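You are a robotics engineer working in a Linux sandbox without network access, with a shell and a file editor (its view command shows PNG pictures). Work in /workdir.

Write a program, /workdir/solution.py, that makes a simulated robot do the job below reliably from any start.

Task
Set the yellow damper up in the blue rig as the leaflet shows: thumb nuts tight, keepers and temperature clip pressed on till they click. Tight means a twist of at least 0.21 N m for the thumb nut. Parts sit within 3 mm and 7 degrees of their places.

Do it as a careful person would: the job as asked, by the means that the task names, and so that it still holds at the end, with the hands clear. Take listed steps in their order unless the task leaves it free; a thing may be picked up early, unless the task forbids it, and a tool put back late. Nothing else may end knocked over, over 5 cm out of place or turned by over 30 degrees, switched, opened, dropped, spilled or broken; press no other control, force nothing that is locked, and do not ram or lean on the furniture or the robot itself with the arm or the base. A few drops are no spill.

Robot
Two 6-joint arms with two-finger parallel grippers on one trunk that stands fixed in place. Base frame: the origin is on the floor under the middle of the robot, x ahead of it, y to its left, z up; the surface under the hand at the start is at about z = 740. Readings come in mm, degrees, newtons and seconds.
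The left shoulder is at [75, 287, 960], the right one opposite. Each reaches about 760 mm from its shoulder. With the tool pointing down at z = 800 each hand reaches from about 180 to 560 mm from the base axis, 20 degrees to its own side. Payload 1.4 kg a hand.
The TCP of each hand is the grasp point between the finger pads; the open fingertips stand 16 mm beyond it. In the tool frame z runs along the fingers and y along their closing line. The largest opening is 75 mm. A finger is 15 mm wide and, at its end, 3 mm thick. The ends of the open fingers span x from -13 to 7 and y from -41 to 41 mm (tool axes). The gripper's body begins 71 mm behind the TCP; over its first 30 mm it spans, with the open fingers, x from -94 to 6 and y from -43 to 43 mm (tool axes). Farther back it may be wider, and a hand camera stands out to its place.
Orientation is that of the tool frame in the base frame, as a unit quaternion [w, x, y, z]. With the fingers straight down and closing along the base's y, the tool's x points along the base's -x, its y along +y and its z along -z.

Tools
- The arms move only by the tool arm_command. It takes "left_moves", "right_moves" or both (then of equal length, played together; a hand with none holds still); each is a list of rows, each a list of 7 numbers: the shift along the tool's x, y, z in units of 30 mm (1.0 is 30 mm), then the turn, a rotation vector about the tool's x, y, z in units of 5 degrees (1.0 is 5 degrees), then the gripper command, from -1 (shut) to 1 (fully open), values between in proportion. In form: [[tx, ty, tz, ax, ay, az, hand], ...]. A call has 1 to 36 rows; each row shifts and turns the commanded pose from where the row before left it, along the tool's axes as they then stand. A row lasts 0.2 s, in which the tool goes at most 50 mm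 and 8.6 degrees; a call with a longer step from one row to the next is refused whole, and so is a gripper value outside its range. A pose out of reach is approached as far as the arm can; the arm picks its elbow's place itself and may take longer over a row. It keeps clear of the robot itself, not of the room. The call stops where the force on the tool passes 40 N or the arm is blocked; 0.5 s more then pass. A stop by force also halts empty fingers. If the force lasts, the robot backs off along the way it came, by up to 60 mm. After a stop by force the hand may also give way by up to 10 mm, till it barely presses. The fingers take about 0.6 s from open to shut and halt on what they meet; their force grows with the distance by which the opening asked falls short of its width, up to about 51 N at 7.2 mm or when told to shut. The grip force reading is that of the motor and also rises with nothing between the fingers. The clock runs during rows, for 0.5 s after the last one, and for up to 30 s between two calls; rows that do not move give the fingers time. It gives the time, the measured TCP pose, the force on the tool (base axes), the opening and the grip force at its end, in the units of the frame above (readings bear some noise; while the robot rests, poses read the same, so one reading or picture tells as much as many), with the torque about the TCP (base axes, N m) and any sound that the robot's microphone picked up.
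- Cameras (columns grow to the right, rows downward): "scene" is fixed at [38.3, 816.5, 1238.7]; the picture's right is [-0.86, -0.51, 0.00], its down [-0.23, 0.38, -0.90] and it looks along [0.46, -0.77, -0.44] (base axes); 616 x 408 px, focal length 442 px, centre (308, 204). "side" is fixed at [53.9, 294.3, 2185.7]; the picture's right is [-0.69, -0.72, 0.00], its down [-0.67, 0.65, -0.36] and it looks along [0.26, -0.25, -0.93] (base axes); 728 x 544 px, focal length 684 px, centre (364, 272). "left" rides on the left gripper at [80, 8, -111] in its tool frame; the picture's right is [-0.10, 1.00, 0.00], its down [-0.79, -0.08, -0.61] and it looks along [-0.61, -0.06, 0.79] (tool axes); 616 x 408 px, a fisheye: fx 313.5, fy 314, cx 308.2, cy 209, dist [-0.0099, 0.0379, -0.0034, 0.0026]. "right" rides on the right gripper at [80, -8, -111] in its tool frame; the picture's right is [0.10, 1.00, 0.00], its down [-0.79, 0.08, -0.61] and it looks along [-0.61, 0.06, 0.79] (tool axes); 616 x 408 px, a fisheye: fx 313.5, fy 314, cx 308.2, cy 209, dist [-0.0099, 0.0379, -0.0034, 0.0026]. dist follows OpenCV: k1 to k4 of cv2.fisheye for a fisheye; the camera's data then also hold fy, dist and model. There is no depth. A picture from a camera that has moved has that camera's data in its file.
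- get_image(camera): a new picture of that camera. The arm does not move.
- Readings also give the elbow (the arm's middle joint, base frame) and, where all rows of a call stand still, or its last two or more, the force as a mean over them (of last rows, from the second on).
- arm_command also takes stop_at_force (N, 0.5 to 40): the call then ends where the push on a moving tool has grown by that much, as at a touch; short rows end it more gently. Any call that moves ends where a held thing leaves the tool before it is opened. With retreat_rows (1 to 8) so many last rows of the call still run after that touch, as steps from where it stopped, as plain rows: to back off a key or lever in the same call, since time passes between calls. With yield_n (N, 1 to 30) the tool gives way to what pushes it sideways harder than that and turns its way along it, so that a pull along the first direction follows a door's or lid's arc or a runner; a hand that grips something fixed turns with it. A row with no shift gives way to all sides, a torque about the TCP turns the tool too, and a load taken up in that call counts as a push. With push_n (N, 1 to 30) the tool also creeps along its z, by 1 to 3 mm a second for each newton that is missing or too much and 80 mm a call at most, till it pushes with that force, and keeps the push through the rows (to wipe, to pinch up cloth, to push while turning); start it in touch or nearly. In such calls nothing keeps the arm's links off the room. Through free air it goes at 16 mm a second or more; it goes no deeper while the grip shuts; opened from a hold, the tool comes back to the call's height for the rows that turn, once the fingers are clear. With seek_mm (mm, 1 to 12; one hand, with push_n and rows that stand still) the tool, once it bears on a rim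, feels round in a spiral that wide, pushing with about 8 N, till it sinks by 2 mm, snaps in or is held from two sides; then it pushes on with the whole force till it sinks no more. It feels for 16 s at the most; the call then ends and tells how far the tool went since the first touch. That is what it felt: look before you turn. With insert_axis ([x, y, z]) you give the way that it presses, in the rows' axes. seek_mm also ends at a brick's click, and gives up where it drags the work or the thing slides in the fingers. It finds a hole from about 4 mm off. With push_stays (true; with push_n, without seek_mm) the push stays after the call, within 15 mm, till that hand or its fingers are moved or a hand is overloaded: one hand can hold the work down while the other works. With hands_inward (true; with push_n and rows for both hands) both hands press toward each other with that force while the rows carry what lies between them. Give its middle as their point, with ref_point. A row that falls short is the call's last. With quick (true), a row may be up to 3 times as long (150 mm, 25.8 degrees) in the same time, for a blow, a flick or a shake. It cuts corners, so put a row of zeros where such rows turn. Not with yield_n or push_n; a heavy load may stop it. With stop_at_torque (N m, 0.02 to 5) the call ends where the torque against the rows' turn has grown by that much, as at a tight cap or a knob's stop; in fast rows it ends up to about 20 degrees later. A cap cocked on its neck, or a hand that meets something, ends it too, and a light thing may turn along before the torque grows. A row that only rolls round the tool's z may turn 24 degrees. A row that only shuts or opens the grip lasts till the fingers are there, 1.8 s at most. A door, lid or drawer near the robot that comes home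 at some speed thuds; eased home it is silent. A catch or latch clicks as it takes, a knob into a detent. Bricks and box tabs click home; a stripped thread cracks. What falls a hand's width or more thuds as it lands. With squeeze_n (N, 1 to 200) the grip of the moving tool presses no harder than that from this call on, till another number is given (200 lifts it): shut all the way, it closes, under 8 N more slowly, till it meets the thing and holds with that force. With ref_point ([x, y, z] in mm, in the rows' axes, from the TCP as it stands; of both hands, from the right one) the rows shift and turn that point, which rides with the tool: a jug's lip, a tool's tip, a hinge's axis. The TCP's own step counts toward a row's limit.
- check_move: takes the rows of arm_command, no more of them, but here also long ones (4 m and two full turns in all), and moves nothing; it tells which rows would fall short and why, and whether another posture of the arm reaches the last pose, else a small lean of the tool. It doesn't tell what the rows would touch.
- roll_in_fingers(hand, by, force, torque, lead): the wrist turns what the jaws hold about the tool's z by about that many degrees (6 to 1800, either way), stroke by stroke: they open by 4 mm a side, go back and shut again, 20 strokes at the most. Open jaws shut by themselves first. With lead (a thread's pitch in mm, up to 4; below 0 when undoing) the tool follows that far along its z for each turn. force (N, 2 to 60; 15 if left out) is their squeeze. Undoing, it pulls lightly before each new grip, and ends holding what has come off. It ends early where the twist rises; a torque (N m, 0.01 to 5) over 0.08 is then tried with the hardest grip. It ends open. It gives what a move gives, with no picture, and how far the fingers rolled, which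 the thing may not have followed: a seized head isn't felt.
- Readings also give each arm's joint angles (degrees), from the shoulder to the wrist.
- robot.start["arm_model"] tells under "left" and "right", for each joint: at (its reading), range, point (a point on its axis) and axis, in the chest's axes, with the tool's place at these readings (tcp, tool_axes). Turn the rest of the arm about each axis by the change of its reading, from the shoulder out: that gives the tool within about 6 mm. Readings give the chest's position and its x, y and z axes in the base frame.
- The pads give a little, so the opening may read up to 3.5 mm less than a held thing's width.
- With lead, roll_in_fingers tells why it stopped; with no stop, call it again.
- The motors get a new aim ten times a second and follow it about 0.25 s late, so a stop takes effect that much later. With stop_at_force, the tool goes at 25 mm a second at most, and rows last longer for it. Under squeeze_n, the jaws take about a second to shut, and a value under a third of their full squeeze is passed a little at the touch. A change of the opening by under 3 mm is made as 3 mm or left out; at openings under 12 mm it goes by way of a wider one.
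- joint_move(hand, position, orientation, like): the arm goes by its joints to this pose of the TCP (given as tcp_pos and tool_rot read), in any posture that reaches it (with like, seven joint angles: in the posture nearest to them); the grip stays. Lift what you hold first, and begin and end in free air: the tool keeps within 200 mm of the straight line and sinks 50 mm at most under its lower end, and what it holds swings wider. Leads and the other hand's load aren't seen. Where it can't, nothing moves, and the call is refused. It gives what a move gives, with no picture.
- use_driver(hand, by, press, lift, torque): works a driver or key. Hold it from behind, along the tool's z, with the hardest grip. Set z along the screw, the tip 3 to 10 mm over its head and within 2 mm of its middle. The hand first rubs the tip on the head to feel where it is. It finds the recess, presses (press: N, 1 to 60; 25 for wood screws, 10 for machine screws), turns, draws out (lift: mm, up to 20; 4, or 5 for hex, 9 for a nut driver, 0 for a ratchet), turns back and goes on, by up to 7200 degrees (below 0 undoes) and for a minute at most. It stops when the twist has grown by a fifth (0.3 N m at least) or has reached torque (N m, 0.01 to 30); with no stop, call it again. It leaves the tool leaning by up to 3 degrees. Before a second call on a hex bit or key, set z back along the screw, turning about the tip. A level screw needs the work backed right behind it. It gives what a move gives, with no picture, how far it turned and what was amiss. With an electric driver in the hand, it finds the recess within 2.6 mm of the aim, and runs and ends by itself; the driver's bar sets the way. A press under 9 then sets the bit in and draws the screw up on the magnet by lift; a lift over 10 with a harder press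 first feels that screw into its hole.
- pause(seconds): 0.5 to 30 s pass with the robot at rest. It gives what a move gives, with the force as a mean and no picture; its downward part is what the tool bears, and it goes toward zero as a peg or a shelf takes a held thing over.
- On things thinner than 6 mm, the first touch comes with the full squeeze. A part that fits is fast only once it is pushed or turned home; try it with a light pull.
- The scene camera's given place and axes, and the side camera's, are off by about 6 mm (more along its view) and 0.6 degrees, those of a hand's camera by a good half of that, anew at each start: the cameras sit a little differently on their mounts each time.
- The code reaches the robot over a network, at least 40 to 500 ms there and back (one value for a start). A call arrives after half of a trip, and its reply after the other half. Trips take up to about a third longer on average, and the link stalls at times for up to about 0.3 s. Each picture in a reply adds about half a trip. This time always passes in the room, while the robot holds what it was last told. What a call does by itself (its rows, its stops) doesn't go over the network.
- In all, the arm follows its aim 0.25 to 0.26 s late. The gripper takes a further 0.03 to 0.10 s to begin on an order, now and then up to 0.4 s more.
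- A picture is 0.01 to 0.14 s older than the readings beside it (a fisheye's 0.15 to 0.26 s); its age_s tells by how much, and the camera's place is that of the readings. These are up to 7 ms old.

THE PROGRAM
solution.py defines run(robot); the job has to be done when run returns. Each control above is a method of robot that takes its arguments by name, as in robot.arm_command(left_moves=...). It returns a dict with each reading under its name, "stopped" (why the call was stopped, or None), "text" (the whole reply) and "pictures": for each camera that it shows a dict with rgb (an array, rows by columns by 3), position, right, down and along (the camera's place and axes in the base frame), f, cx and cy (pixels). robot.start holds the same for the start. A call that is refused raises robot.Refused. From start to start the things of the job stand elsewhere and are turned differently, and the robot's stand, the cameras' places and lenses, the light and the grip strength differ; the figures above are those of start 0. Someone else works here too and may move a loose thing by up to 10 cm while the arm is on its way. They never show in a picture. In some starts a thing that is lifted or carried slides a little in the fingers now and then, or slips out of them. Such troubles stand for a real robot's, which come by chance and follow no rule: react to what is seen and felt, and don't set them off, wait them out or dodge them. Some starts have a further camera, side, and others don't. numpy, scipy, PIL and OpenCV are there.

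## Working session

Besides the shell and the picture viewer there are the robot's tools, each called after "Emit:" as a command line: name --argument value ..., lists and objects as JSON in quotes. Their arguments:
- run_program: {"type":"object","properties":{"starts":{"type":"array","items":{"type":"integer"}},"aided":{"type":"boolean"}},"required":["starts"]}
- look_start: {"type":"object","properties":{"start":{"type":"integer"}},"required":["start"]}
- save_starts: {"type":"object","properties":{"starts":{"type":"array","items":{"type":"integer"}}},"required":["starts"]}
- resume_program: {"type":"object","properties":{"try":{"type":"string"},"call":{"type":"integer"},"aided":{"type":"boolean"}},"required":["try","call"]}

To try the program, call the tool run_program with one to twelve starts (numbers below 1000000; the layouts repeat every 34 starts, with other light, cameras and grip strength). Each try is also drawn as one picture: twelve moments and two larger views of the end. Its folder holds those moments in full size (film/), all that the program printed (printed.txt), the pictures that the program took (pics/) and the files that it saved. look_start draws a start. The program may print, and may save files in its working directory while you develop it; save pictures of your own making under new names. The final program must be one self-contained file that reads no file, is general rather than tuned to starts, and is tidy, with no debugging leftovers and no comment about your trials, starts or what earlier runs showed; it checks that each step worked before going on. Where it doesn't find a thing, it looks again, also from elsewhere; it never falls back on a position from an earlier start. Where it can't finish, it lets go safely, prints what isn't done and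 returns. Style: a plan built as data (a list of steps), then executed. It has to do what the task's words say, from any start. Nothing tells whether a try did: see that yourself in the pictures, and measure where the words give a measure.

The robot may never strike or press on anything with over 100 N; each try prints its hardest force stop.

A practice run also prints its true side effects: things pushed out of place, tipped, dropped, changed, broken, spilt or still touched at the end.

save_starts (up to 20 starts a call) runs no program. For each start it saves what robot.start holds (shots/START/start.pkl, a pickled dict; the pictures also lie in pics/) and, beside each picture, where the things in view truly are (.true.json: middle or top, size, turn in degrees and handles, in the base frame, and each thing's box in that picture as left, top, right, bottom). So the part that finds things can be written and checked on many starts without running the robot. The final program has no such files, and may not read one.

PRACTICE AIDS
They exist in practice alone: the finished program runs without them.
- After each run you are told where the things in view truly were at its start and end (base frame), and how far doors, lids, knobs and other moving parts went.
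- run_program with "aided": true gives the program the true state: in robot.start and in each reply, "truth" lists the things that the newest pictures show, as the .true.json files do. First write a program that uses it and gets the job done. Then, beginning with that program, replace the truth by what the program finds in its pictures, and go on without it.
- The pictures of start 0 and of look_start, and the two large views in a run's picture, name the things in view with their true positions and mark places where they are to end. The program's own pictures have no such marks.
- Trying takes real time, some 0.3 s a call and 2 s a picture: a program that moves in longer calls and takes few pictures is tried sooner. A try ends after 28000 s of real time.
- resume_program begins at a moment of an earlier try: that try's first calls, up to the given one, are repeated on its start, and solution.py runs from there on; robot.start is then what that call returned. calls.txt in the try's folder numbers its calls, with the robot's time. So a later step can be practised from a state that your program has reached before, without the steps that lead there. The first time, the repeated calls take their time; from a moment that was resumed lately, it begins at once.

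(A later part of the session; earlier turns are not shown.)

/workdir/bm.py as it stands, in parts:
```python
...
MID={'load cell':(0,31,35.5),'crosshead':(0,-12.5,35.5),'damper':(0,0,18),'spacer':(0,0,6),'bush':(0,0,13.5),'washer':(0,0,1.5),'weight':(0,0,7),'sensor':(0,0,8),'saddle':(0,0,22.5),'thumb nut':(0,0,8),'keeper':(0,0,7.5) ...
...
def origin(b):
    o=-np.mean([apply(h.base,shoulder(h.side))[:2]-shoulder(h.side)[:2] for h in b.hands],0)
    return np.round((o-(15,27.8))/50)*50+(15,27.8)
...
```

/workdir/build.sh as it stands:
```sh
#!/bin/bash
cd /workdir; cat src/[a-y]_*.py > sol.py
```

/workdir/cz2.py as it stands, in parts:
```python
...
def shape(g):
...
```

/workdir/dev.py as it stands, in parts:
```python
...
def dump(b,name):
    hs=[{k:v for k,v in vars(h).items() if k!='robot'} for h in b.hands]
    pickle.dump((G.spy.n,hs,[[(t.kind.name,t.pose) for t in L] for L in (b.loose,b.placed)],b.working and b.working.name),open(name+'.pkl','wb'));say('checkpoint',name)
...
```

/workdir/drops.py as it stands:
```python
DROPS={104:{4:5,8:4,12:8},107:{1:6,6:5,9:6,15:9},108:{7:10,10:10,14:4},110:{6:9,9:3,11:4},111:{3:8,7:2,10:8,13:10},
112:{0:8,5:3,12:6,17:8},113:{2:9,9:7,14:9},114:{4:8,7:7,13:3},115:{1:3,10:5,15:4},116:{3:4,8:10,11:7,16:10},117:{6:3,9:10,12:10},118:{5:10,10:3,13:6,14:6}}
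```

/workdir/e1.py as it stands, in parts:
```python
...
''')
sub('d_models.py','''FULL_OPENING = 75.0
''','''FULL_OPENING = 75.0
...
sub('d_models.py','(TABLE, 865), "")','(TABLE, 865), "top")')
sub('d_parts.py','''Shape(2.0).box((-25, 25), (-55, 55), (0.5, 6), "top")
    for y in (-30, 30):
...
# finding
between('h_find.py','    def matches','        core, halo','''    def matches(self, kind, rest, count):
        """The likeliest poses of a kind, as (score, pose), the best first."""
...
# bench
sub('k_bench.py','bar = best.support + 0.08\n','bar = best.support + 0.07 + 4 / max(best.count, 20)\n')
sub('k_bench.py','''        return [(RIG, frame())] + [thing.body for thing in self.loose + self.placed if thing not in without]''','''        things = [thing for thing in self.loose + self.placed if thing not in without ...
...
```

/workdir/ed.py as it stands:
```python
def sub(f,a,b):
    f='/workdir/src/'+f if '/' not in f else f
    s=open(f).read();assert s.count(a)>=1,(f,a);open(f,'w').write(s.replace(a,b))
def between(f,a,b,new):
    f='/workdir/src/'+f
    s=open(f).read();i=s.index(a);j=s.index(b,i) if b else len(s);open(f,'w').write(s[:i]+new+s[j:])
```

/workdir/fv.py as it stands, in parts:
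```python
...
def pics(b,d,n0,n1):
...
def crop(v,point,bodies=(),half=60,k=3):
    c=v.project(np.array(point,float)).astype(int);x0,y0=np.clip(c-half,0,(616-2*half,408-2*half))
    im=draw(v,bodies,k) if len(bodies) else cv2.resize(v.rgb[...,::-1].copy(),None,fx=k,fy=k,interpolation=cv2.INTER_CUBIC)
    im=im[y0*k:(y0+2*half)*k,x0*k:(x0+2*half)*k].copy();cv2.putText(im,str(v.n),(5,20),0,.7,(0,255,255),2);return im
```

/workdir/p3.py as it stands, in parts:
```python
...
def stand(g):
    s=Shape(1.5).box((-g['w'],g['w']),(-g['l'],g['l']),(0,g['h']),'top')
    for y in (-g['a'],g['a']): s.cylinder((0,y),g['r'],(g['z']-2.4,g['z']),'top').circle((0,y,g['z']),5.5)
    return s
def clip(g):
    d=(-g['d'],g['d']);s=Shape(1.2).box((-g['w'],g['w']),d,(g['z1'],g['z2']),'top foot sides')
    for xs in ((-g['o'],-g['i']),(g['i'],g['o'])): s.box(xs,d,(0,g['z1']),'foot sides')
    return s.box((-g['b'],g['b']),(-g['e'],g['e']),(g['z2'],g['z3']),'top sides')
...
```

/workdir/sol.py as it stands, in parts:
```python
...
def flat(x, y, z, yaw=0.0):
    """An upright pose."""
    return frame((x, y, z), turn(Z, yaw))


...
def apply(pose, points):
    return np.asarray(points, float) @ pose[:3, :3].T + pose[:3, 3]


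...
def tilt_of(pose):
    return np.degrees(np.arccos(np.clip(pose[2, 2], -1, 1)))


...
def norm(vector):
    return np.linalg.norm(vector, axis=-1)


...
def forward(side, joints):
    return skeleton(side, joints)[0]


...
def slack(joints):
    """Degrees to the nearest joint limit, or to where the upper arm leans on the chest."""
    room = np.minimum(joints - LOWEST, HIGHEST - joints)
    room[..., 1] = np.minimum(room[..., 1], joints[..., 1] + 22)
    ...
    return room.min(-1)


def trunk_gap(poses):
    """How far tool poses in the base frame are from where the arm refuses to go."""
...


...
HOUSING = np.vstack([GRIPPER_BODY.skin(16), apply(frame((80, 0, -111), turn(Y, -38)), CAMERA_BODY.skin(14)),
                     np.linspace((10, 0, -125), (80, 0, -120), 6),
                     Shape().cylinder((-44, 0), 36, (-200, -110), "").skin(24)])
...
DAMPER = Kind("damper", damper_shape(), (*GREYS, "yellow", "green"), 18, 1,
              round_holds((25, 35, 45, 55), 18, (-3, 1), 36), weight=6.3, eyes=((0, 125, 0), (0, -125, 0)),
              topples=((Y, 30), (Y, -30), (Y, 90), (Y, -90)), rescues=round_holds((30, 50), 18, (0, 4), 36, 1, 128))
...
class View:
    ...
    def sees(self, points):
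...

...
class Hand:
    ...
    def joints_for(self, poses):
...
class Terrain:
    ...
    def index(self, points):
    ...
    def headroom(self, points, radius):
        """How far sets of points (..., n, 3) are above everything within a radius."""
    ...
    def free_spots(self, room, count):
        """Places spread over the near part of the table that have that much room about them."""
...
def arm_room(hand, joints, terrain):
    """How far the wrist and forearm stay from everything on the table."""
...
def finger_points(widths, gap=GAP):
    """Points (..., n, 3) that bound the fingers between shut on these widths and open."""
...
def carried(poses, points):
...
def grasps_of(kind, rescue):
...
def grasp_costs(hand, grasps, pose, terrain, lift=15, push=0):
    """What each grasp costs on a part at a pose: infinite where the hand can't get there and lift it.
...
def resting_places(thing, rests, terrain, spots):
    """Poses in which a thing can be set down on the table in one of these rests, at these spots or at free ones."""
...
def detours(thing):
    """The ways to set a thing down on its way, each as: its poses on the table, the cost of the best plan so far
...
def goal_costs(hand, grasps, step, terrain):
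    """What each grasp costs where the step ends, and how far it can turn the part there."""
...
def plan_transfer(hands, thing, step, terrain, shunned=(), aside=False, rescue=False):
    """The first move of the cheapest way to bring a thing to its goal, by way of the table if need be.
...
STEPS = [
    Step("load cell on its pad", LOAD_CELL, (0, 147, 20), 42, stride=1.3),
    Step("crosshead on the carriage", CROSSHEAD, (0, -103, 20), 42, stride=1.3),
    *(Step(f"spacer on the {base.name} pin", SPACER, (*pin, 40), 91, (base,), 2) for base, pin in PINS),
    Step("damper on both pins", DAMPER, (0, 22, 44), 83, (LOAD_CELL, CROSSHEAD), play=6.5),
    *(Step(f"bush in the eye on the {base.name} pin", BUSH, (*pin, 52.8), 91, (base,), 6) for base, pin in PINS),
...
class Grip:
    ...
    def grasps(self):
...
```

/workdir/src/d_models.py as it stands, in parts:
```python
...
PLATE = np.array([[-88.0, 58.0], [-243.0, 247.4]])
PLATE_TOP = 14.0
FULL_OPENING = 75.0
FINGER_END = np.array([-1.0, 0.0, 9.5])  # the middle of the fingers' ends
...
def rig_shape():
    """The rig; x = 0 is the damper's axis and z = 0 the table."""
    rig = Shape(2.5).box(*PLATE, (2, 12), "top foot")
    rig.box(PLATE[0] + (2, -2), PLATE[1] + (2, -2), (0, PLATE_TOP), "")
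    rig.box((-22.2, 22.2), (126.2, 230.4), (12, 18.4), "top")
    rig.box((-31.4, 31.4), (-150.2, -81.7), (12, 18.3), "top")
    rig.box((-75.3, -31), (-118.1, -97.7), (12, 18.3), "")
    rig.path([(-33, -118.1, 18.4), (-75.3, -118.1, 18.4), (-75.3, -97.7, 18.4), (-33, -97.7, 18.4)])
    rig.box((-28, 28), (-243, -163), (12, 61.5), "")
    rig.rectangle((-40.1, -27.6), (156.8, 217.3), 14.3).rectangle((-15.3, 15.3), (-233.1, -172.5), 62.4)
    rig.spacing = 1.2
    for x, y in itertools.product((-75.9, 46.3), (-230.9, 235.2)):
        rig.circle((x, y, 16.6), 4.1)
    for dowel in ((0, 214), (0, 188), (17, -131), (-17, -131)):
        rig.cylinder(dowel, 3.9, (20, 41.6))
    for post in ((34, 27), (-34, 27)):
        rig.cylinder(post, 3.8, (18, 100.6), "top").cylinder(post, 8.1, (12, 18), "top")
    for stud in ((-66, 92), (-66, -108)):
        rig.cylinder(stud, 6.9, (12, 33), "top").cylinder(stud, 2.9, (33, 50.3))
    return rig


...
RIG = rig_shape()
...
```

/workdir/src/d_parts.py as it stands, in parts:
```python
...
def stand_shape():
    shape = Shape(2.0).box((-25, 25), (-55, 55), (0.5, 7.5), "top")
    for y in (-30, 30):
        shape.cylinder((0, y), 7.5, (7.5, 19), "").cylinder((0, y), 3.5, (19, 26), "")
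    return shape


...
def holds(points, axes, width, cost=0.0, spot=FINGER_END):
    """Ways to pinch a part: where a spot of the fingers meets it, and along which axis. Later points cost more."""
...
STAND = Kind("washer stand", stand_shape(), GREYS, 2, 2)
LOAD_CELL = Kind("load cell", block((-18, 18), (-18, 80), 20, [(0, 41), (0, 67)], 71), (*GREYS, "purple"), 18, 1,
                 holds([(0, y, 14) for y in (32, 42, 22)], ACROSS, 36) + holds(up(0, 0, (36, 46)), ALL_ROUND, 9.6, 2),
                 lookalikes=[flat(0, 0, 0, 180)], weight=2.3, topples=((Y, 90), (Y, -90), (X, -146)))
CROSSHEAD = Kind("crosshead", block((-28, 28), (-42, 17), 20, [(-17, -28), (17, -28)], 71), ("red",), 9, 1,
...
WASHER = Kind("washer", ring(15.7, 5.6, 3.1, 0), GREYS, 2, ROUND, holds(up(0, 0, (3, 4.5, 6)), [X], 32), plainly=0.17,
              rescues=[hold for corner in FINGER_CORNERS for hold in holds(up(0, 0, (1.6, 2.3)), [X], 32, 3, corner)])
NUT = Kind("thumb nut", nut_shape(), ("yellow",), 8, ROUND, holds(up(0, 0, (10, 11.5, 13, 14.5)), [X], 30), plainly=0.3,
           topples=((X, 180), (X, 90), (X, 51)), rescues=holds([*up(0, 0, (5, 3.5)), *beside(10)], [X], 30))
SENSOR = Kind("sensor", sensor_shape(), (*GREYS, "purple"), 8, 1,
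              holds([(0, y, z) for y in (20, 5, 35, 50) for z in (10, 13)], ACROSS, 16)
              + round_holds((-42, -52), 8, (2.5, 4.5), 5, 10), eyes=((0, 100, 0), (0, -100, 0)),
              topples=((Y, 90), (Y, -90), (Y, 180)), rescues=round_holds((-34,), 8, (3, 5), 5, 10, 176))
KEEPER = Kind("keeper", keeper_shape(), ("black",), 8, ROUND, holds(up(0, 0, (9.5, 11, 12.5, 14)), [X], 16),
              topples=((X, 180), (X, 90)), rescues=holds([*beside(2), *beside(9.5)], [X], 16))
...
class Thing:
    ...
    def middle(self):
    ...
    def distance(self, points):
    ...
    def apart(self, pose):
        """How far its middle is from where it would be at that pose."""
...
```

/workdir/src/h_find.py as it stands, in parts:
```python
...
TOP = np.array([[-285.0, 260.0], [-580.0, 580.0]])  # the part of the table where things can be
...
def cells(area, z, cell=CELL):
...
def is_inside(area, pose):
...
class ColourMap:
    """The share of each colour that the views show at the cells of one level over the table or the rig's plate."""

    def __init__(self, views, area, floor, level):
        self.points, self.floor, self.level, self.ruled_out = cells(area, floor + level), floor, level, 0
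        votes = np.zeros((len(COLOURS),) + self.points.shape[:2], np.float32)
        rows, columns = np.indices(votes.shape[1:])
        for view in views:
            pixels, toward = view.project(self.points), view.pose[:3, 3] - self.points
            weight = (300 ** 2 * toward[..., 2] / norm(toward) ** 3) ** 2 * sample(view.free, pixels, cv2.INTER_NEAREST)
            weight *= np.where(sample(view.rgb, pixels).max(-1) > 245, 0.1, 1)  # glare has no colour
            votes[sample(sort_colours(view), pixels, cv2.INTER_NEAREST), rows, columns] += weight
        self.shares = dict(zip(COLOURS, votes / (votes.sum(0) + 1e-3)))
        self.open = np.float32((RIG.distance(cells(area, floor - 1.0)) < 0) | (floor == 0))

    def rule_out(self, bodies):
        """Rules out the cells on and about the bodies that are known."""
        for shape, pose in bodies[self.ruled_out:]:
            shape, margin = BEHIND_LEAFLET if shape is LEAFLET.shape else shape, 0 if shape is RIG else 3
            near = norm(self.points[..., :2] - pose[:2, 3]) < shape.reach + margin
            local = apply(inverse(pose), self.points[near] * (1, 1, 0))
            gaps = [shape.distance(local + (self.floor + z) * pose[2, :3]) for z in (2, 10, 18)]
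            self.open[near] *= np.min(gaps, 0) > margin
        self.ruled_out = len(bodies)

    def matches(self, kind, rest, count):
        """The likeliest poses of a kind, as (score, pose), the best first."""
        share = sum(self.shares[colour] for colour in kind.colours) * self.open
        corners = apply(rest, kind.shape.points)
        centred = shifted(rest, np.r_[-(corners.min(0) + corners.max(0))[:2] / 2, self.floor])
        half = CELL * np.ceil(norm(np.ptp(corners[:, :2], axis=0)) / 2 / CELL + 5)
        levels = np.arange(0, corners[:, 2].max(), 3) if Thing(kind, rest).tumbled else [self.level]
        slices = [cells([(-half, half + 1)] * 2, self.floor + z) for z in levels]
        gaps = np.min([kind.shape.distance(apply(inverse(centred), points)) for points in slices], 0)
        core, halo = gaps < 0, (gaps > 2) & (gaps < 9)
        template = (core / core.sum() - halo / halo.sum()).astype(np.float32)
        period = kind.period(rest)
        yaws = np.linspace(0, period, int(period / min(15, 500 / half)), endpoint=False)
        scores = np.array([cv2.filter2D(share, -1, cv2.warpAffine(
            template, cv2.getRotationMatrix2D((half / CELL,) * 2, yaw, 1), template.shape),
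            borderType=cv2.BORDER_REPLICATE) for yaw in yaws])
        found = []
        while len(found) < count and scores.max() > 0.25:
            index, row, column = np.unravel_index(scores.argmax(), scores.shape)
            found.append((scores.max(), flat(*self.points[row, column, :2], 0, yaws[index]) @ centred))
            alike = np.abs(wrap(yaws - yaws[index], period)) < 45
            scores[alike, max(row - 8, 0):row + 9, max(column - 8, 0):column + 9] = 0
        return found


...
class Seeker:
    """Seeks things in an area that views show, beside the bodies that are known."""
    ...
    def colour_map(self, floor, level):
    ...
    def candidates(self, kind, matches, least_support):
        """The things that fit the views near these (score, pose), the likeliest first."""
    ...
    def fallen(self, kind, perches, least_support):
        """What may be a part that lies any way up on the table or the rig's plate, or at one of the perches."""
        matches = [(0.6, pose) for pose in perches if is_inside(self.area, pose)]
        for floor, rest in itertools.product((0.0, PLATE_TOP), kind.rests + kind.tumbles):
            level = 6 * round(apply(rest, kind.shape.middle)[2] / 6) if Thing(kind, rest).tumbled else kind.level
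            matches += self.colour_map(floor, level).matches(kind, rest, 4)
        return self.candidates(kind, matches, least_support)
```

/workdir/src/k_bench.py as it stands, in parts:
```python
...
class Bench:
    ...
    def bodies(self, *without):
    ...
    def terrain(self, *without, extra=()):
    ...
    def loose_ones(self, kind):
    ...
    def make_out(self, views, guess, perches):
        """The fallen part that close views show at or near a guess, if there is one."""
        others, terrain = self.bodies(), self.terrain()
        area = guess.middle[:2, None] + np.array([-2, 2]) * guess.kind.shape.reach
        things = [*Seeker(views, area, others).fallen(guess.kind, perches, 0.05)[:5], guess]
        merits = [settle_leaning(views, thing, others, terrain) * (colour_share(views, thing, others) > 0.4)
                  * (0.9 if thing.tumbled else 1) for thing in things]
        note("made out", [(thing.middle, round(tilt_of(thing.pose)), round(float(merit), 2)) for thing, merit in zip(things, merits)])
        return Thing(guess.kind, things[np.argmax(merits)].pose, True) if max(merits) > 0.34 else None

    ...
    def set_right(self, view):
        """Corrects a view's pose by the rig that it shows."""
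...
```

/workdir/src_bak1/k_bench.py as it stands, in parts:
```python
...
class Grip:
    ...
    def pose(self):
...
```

```bash
cd /workdir && cp -r src src_bak9 && cat > e19.py <<'E'
from ed import *
sub('d_models.py','PLATE_TOP = 14.0\n','PLATE_TOP, DRIVE_TOP, STAND_TOP = 14.0, 61.5, 7.5\n')
sub('d_models.py','(12, 61.5), "")','(12, DRIVE_TOP), "")')
sub('d_parts.py','(0.5, 7.5), "top")','(0.5, STAND_TOP), "top")')
sub('d_parts.py','7.5, (7.5, 19), "")','7.5, (STAND_TOP, 19), "")')
sub('h_find.py','''at the cells of one level over the table or the rig's plate."""''','''at one level over a floor: the table or a higher top."""''')
sub('h_find.py','''        self.open = np.float32((RIG.distance(cells(area, floor - 1.0)) < 0) | (floor == 0))
''','''        self.borne, self.open = np.full(rows.shape, floor == 0), np.full(rows.shape, True)
''')
sub('h_find.py','''        """Rules out the cells on and about the bodies that are known."""''','''        """Marks the cells that the known bodies carry, and rules out those in and about them."""''')
sub('h_find.py','''            gaps = [shape.distance(local + (self.floor + z) * pose[2, :3]) for z in (2, 10, 18)]
            self.open[near] *= np.min(gaps, 0) > margin
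''','''            under, *gaps = [shape.distance(local + (self.floor + z) * pose[2, :3]) for z in (-1, 3.7, 10, 18)]
            self.borne[near] |= under < 0
            self.open[near] &= np.min(gaps, 0) > margin
''')
sub('h_find.py','''for colour in kind.colours) * self.open
''','''for colour in kind.colours) * (self.borne & self.open)
''')
sub('h_find.py','''        """What may be a part that lies any way up on the table or the rig's plate, or at one of the perches."""
        matches = [(0.6, pose) for pose in perches if is_inside(self.area, pose)]
        for floor, rest in itertools.product((0.0, PLATE_TOP), kind.rests + kind.tumbles):
''','''        """What may be a part that lies any way up on the table or another level top, or at one of the perches."""
        matches = [(0.6, pose) for pose in perches]
        for floor, rest in itertools.product((0.0, STAND_TOP, PLATE_TOP, DRIVE_TOP), kind.rests + kind.tumbles):
''')
sub('h_find.py','''            matches += self.colour_map(floor, level).matches(kind, rest, 4)
        return self.candidates(kind, matches, least_support)''','''            matches += self.colour_map(floor, level).matches(kind, rest, 4)
        matches = [(score, pose) for score, pose in matches if is_inside(self.area + (8, -8), pose)]
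        return self.candidates(kind, matches, least_support)''')
sub('k_bench.py','''        area = guess.middle[:2, None] + np.array([-2, 2]) * guess.kind.shape.reach
        things = [*Seeker(views, area, others).fallen(guess.kind, perches, 0.05)[:5], guess]
''','''        area = guess.middle[:2, None] + np.array([-1, 1]) * (guess.kind.shape.reach + 35)
        things = Seeker(views, area, others).fallen(guess.kind, perches, 0.05)
        things = [*[thing for thing in things if guess.apart(thing.pose) < 45][:5], guess]
''')
E
python e19.py; ./build.sh; cat > t_f4.py <<'E'
from fv import *
def pr(*a):
    if a[0] in('made out',) or a[0]=='candidate' and len(sys.argv)>2: print('  ',*a)
sol.note=pr
CASES=(('048_start104',13,KEEPER,1258,1334,(440,404,755)),('048_start104',12,KEEPER,1098,1125,(440,404,755)),('048_start108',10,NUT,1485,1520,(578,-72,810)),('048_start112',0,LOAD_CELL,104,136,(595,226,758)),('048_start110',11,SENSOR,902,930,(414,111,748)),('048_start108',7,WASHER,427,468,(590,323,769)))
for i,(d,c,kind,n0,n1,P) in enumerate(CASES):
    if len(sys.argv)>1 and str(i) not in sys.argv[1]: continue
    b=rest('runs/%s/c%d.pkl'%(d,c));o=np.r_[origin(b),740];V=pics(b,d,n0,n1);P=np.array(P)-o
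    if b.loose_ones(kind): t=max(b.loose_ones(kind),key=lambda t:t.pose[1,3]);b.loose.remove(t)
    spots = [(0, -30, 19), (0, 30, 19), *cells([(-24, 25), (-54, 55)], 8.0, 12).reshape(-1, 3)]
    perches=[stand.pose @ flat(*spot) for stand in b.loose_ones(STAND) for spot in spots if kind is WASHER]
    area=np.clip(P[:2,None]+(-130,170),TOP[:,:1],TOP[:,1:]) if i else TOP;t0=time.process_time()
    g=Seeker(V,area,b.bodies()).fallen(kind,perches,0.18)
    print(d,P,len(V),[(x.middle.round(),round(tilt_of(x.pose))) for x in g[:6]],'%.0fs'%(time.process_time()-t0));t0=time.process_time()
    V=[v for v in V if v.sees(P[None])[0]];V.sort(key=lambda v:norm(v.pose[:3,3]-P));V=[b.set_right(v) for v in V[:3]]
    x=b.make_out(V,min(g,key=lambda t:norm(t.middle-P)),perches) if g else None
    print('  ->',x and (apply(x.pose,MID[kind.name]),tilt_of(x.pose)),'%.0fs'%(time.process_time()-t0))
    cv2.imwrite('v/f4_%d.png'%i,np.hstack([crop(v,P,[x.body] if x else [],90,2) for v in V]))
    if x:
        step=[s for s in STEPS if s.kind is kind][-1 if c in(13,10) else 0];b.loose.append(x);t0=time.process_time();p=plan_transfer(b.hands,x,step,b.terrain(x),rescue=True)
        print('  plan',p and (p.cost,p.final,p.hand.name,p.target[:3,3],tilt_of(p.target),apply(p.grasp,FINGER_END)),'%.0fs'%(time.process_time()-t0))
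E
(python t_f4.py 012 > /tmp/a.txt 2>&1 &  python t_f4.py 345 > /tmp/b.txt 2>&1; wait); cat /tmp/a.txt /tmp/b.txt | sed 's/  */ /g; s/array//g' | cut -c1-330; python -c "
import cv2,numpy as np
L=[cv2.imread('v/f4_%d.png'%i) for i in (0,2,3,4)]
cv2.imwrite('v/a.png',np.vstack([cv2.resize(l,(900,300)) for l in L]))"
```

```text
048_start104 [-125. 326.2 15. ] 18 [(([-126., 327., 13.]), 0), (([-127., 328., 15.]), 90), (([-126., 326., 15.]), 90), (([-125., 329., 15.]), 90), (([-126., 326., 17.]), 180), (([-124., 328., 15.]), 90)] 10s
 made out [(([-125.58, 326.68, 13.85]), 0, 0.78), (([-125.08, 328.7 , 15.28]), 90, 0.44), (([-126.03, 326.76, 16.84]), 180, 0.43), (([-126.55, 324.36, 15.28]), 90, 0.4), (([-125.58, 326.68, 13.86]), 0, 0.79), (([-126.56, 324.52, 15.28]), 90, 0.43)]
 -> (([-125.58, 326.69, 16. ]), np.float64(0.3868103348417677)) 4s
 plan (np.float64(8.912029316148525), np.True_, 'left', ([ -66., -108., 42.]), np.float64(0.0), ([ 0., 0., 14.])) 1s
048_start104 [-125. 326.2 15. ] 5 [(([-125., 327., 13.]), 0), (([-126., 326., 17.]), 180), (([-128., 327., 15.]), 90), (([-126., 329., 15.]), 90), (([-125., 324., 15.]), 90), (([-124., 326., 15.]), 90)] 1s
 made out [(([-125.3 , 326.73, 12.86]), 0, 0.67), (([-125.87, 326.51, 16.84]), 180, 0.49), (([-126.69, 328.67, 15.28]), 90, 0.45), (([-127.6 , 327.69, 15.28]), 90, 0.46), (([-125.09, 324.37, 15.28]), 90, 0.43), (([-124.08, 325.72, 15.28]), 90, 0.38)]
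 -> (([-125.3 , 326.73, 15. ]), np.float64(0.0)) 4s
 plan (np.float64(5.688935754279628), np.True_, 'left', ([-66., 92., 42.]), np.float64(0.0), ([ 0., 0., 14.])) 1s
048_start108 [ 13. -199.8 70. ] 7 [(([ 14., -200., 69.]), 0), (([ 13., -201., 74.]), 51), (([ 5., -198., 74.]), 51), (([ 13., -198., 74.]), 51), (([ 11., -202., 74.]), 51), (([ 11., -199., 69.]), 180)] 2s
 made out [(([ 13.7 , -200.25, 69.46]), 0, 0.58), (([ 13.51, -200.27, 69.8 ]), 0, 0.58), (([ 13.48, -200.28, 69.82]), 0, 0.59), (([ 13.08, -200.2 , 69.04]), 180, 0.24), (([ 13.49, -200.27, 69.82]), 0, 0.59), (([ 13.71, -200.25, 69.46]), 0, 0.58)]
 -> (([ 13.49, -200.27, 69.86]), np.float64(0.22776165832268033)) 5s
 plan (np.float64(12.019539379447348), np.True_, 'right', ([ -0., -103., 83.]), np.float64(0.0), ([-0. , 0. , 11.5])) 1s
048_start112 [130. 248.2 18. ] 7 [(([139., 270., 18.]), 90), (([141., 275., 18.]), 90), (([142., 274., 18.]), 90), (([140., 269., 18.]), 90)] 4s
 made out [(([139.76, 270.66, 17.43]), 96, 0.29), (([142.49, 273.53, 16.59]), 90, 0.29), (([141.22, 274.08, 16.59]), 90, 0.29), (([141.21, 274.08, 16.59]), 90, 0.29), (([140.32, 268.57, 16.55]), 90, 0.25), (([140.32, 268.57, 16.55]), 90, 0.25)]
 -> None 8s
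048_start110 [-101. -16.8 8. ] 7 [(([-102., 6., 8.]), 90), (([-100., 7., 10.]), 0), (([-98., 6., 8.]), 90), (([-99., 22., 10.]), 0), (([-100., 6., 4.]), 180), (([-97., 22., 8.]), 90)] 5s
 made out [(([-100.21, 1.16, 5.99]), 177, 0.56), (([-100.21, 1.15, 6. ]), 177, 0.56), (([-99.74, 17.21, 5.96]), 177, 0.56), (([-100.45, 6.46, 9.99]), 0, 0.45), (([-99.75, 17.2 , 5.97]), 177, 0.56), (([-100.65, -14.33, 6.03]), 177, 0.48)]
 -> (([-100.97, -21.79, 8.01]), np.float64(177.01292052030527)) 9s
 plan (np.float64(213.56632995168405), np.False_, 'left', ([-234.21, 64.52, 18.27]), np.float64(128.98600330145058), ([ 1.71, -34. , 3.3 ])) 9s
048_start108 [ 25. 195.2 29. ] 9 [(([ 15., 300., 10.]), 0), (([ 23., 292., 10.]), 0), (([ 22., 291., 10.]), 0), (([-12., 363., 10.]), 0), (([-12., 363., 10.]), 0), (([-34., 173., 16.]), 0)] 2s
 made out [(([-31.12, 172.81, 16.04]), 0, 0.18), (([-29.05, 203.39, 28.97]), 53, 0.25), (([-30.17, 200.26, 23.57]), 41, 0.28)]
 -> None 2s
```

View /workdir/v/a.png

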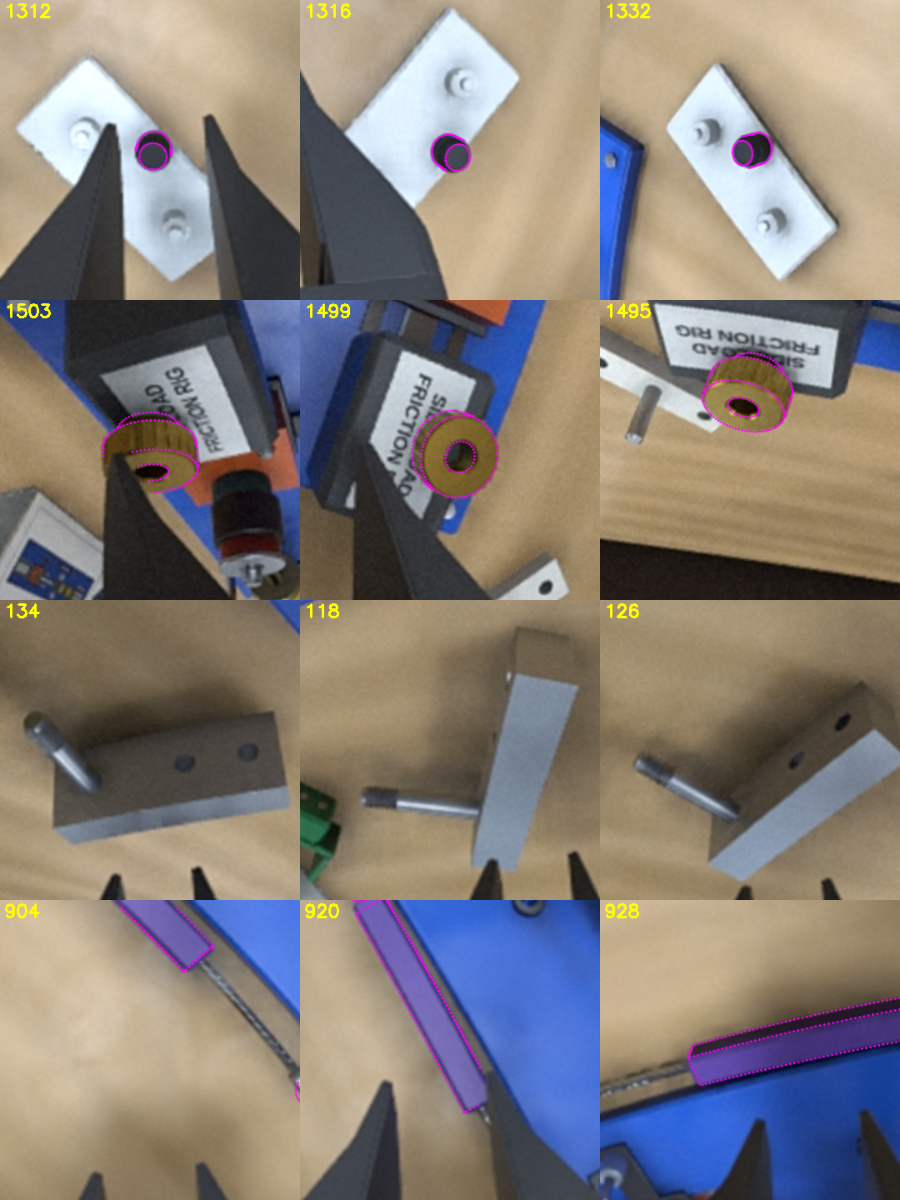

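```bash
cd /workdir && cat > e20.py <<'E'
from ed import *
sub('d_parts.py','''weight=2.3, topples=((Y, 90), (Y, -90), (X, -146)))''','''weight=2.3, topples=((Y, 90), (Y, -90), (X, -146)),
                 rescues=holds([(x, y, 10) for y in (32, 50) for x in (-8, 8)], (Z, -Z), 20))''')
E
python e20.py; ./build.sh
(python t_f3.py > /tmp/a.txt 2>&1 &  python bm.py redo '048_*' > /tmp/b.txt 2>&1; wait); cat /tmp/a.txt /tmp/b.txt | grep -v "made out" | sed 's/  */ /g; s/array//g; s/np.float64//g' | cut -c1-230
```

```text
047_start107 [-144. -283.8 42. ] 7 [(([-138., -282., 13.]), 0), (([-138., -282., 13.]), 0), (([-138., -282., 13.]), 0), (([-138., -282., 13.]), 0), (([-136., -283., 27.]), 126)] 5s
 -> (([-143.99, -283.43, 41.63]), (17.50755032962323)) 9s
 plan ((4.7346476809426035), np.True_, 'right', ([ 0., -103., 20.]), (0.0), ([ 0., 0., 36.])) 1s
047_start111 [ -54. -250.8 14. ] 7 [(([ 37., -114., 29.]), 90), (([ 39., -113., 29.]), 90), (([ -54., -251., 7.]), 0), (([ -53., -252., 15.]), 90), (([ 44., -229., 21.]), 0)] 2s
 -> (([ -53.55, -251.13, 14.47]), (43.77571134764061)) 4s
 plan None 17s
047_start111 [ -54. -250.8 14. ] 21 [(([ -52., -253., 7.]), 0), (([ -52., -247., 15.]), 90), (([ -52., -248., 15.]), 90), (([ -58., -254., 15.]), 90), (([ -54., -252., 15.]), 90)] 2s
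 -> (([ -53.52, -251.29, 14.7 ]), (44.29894182261347)) 4s
 plan ((73.86611226806147), np.False_, 'right', ([-120.13, 58.87, 4.88]), (9.701058177386502), ([ 0., 0., 16.])) 3s
047_start108 [ 70. 189.2 9. ] 7 [(([ 38., 168., 16.]), 0), (([ 14., 300., 10.]), 0), (([ 14., 300., 10.]), 0), (([ 14., 300., 10.]), 0), (([ 38., 184., 16.]), 0), (([ 38., 206., 16.]), 0)] 3s
 -> (([ 65.06, 194.95, 7.39]), (40.599895715708875)) 2s
 plan ((32.37694212060764), np.True_, 'left', ([ 0., 147., 80.]), (0.0), ([-4.26, 0. , 10.21])) 2s
045_start39 [-79. 335.2 9. ] 7 [(([-79., 336., 10.]), 0), (([-79., 336., 10.]), 0), (([-79., 336., 10.]), 0)] 3s
 -> (([-79.54, 335.81, 9.5 ]), (2.9575586669421963e-06)) 5s
 plan ((6.962617933623142), np.True_, 'left', ([ 0., 147., 80.]), (0.0), ([ 0.8 , -2.97, 10.7 ])) 1s
045_start45 [ 93. 188.2 1. ] 7 [(([ 94., 189., 2.]), 0)] 1s
 -> (([ 92.7 , 188.71, 1.5 ]), (1.2074182697257333e-06)) 1s
 plan ((5.568993129441019), np.True_, 'left', ([ 0., 147., 80.]), (0.0), ([ 2.97, -0.8 , 10.7 ])) 1s
045_start62 [106. -13.8 20. ] 28 [(([106., -4., 32.]), 141)] 4s
 -> (([105.7 , -13.56, 20. ]), (142.02810033739195)) 6s
 plan ((213.690491276736), np.False_, 'left', ([-162.56, 75.15, 38.33]), (142.02810033739195), ([-20., 0., 5.])) 10s
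045_start43 [-109. -55.8 18. ] 7 [(([-109., -39., 19.]), 30), (([-109., -39., 19.]), 30), (([-108., -39., 20.]), 0), (([-107., -39., 19.]), 30), (([-108., -40., 20.]), 0), (([-110., -39., 18.]), 90)] 9s
 -> (([-108.26, -56.34, 17.63]), (30.033865421678726)) 15s
 plan None 12s
runs/048_start104 [565. 77.8] missing [] bad [] leaflet [(([186., 24.]), -3)]
runs/048_start107 [515. -22.2] missing [] bad [] leaflet [(([189., -79.]), -2)]
runs/048_start108 [565. 127.8] missing [] bad [] leaflet [(([145., 134.]), -2)]
runs/048_start110 [515. 127.8] missing [] bad [] leaflet [(([144., 85.]), 1)]
runs/048_start111 [465. 27.8] missing [] bad [] leaflet [(([141., 23.]), 7)]
runs/048_start112 [465. -22.2] missing [] bad [] leaflet [(([174., -77.]), -1)]
runs/048_start113 [465. 27.8] missing [] bad [] leaflet [(([191., 64.]), 4)]
runs/048_start114 [615. 77.8] missing [] bad [] leaflet [(([165., 32.]), 0)]
runs/048_start115 [515. 27.8] missing [] bad [] leaflet [(([201., -48.]), 0)]
runs/048_start116 [515. 27.8] missing [] bad [] leaflet [(([209., 26.]), 0)]
runs/048_start117 [615. 77.8] missing [] bad [] leaflet [(([143., -73.]), -1)]
runs/048_start118 [465. 27.8] missing [] bad [] leaflet [(([153., 52.]), -5)]
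```

```bash
cd /workdir && cat > t_p.py <<'E'
from fv import *
b=rest('runs/045_start43/c4.pkl');t=b.loose_ones(DAMPER)[0];print(t.pose.round(2),origin(b))
d='045_start43';V=pics(b,d,237,274);o=np.r_[origin(b),740];P=np.array((356,-28,758))-o;b.loose.remove(t)
V=[v for v in V if v.sees(P[None])[0]];V.sort(key=lambda v:norm(v.pose[:3,3]-P));
g=Seeker(V,np.clip(P[:2,None]+(-130,170),TOP[:,:1],TOP[:,1:]),b.bodies()).fallen(DAMPER,[],0.18)
x=g[0];print(x.pose.round(2));b.loose.append(x);T=b.terrain(x)
pickle.dump(x.pose,open('/tmp/x.pkl','wb'))
G_=grasps_of(DAMPER,True)
for h in b.hands:
    c=grasp_costs(h,G_,x.pose,T);print(h.name,np.isfinite(c).sum(),c.min())
    c=goal_costs(h,G_,STEPS[4],T)[0];print(h.name,np.isfinite(c).sum(),c.min())
print(x.tumbled,len(T.free_spots(35,9)),[len(list(resting_places(x,r,T,[x.middle]))) for r,_,_ in detours(x)])
cv2.imwrite('v/a.png',np.clip(T.heights[::-1,::-1]*4,0,255).astype(np.uint8))
E
python t_p.py
```

```text
[[   1.      0.     -0.   -214.87]
 [  -0.      1.      0.    -52.07]
 [   0.     -0.      1.      0.  ]
 [   0.      0.      0.      1.  ]] [465.   27.8]
[[  0.87  -0.03  -0.5  -98.94]
 [  0.03   1.    -0.02 -56.63]
 [  0.5    0.     0.87   2.41]
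 [  0.     0.     0.     1.  ]]
left 0 inf
left 1245 1.362609886983261
right 0 inf
right 242 2.102437057928516
True 9 [12, 0, 7]
```

```bash
cd /workdir && cat >> t_p.py <<'E'
def why(hand,grasps,pose,terrain):
    tools=(pose@grasps.poses).reshape(-1,4,4);W=np.tile(grasps.widths,len(grasps.poses))
    k=(tools[:,2,2]<-.36)&(np.abs(tools[:,2,1])<.62);tools,W=tools[k],W[k];q=hand.joints_for(tools)
    f=dict(slack=slack(q)>3,trunk=trunk_gap(forward(hand.side,q))/2-1>3,arm=arm_room(hand,q,terrain)>5,house=terrain.headroom(carried(tools,HOUSING),1.5)>0,fing=terrain.headroom(carried(tools,finger_points(W)),0)>1.2)
    print(hand.name,len(tools),{k:int(v.sum()) for k,v in f.items()},{'but '+k:int(np.all([w for j,w in f.items() if j!=k],0).sum()) for k in f})
    ok=np.all([w for j,w in f.items() if j!='fing'],0)
    if ok.any():
        F=carried(tools[ok],finger_points(W[ok]));hr=F[...,2]-terrain.heights[terrain.index(F)];i=hr.min(1).argmax();print(hr.min(1).max(),F[i,hr[i].argmin()],tools[ok][i].round(2))
for h in b.hands: why(h,G_,x.pose,T)
print([(t.kind.name,t.pose[:2,3].round()) for t in b.loose if norm(t.middle-x.middle)<170])
E
python t_p.py | tail -16
```

```text
left 0 inf
left 1245 1.362609886983261
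right 0 inf
right 242 2.102437057928516
True 9 [12, 0, 7]
left 3224 {'slack': 1573, 'trunk': 3224, 'arm': 3120, 'house': 2219, 'fing': 0} {'but slack': 0, 'but trunk': 0, 'but arm': 0, 'but house': 0, 'but fing': 1049}
0.5384954138603089 [-82.69  -5.57  14.54] [[   0.04    0.99    0.1  -110.79]
 [   0.77    0.03   -0.64   -0.1 ]
 [  -0.64    0.1    -0.76   28.58]
 [   0.      0.      0.      1.  ]]
right 3224 {'slack': 1178, 'trunk': 3224, 'arm': 3172, 'house': 2219, 'fing': 0} {'but slack': 0, 'but trunk': 0, 'but arm': 0, 'but house': 0, 'but fing': 1043}
0.7259698643974222 [-137.44   -5.8    14.93] [[   0.01   -0.97    0.24 -112.17]
 [  -1.     -0.03   -0.08   -2.18]
 [   0.08   -0.24   -0.97   28.24]
 [   0.      0.      0.      1.  ]]
[('sensor', array([-136.,  -47.])), ('damper', array([-99., -57.]))]
```

```bash
cd /workdir && python mk.py log && cp -r src src_bak10
```

```text
(no output)
```

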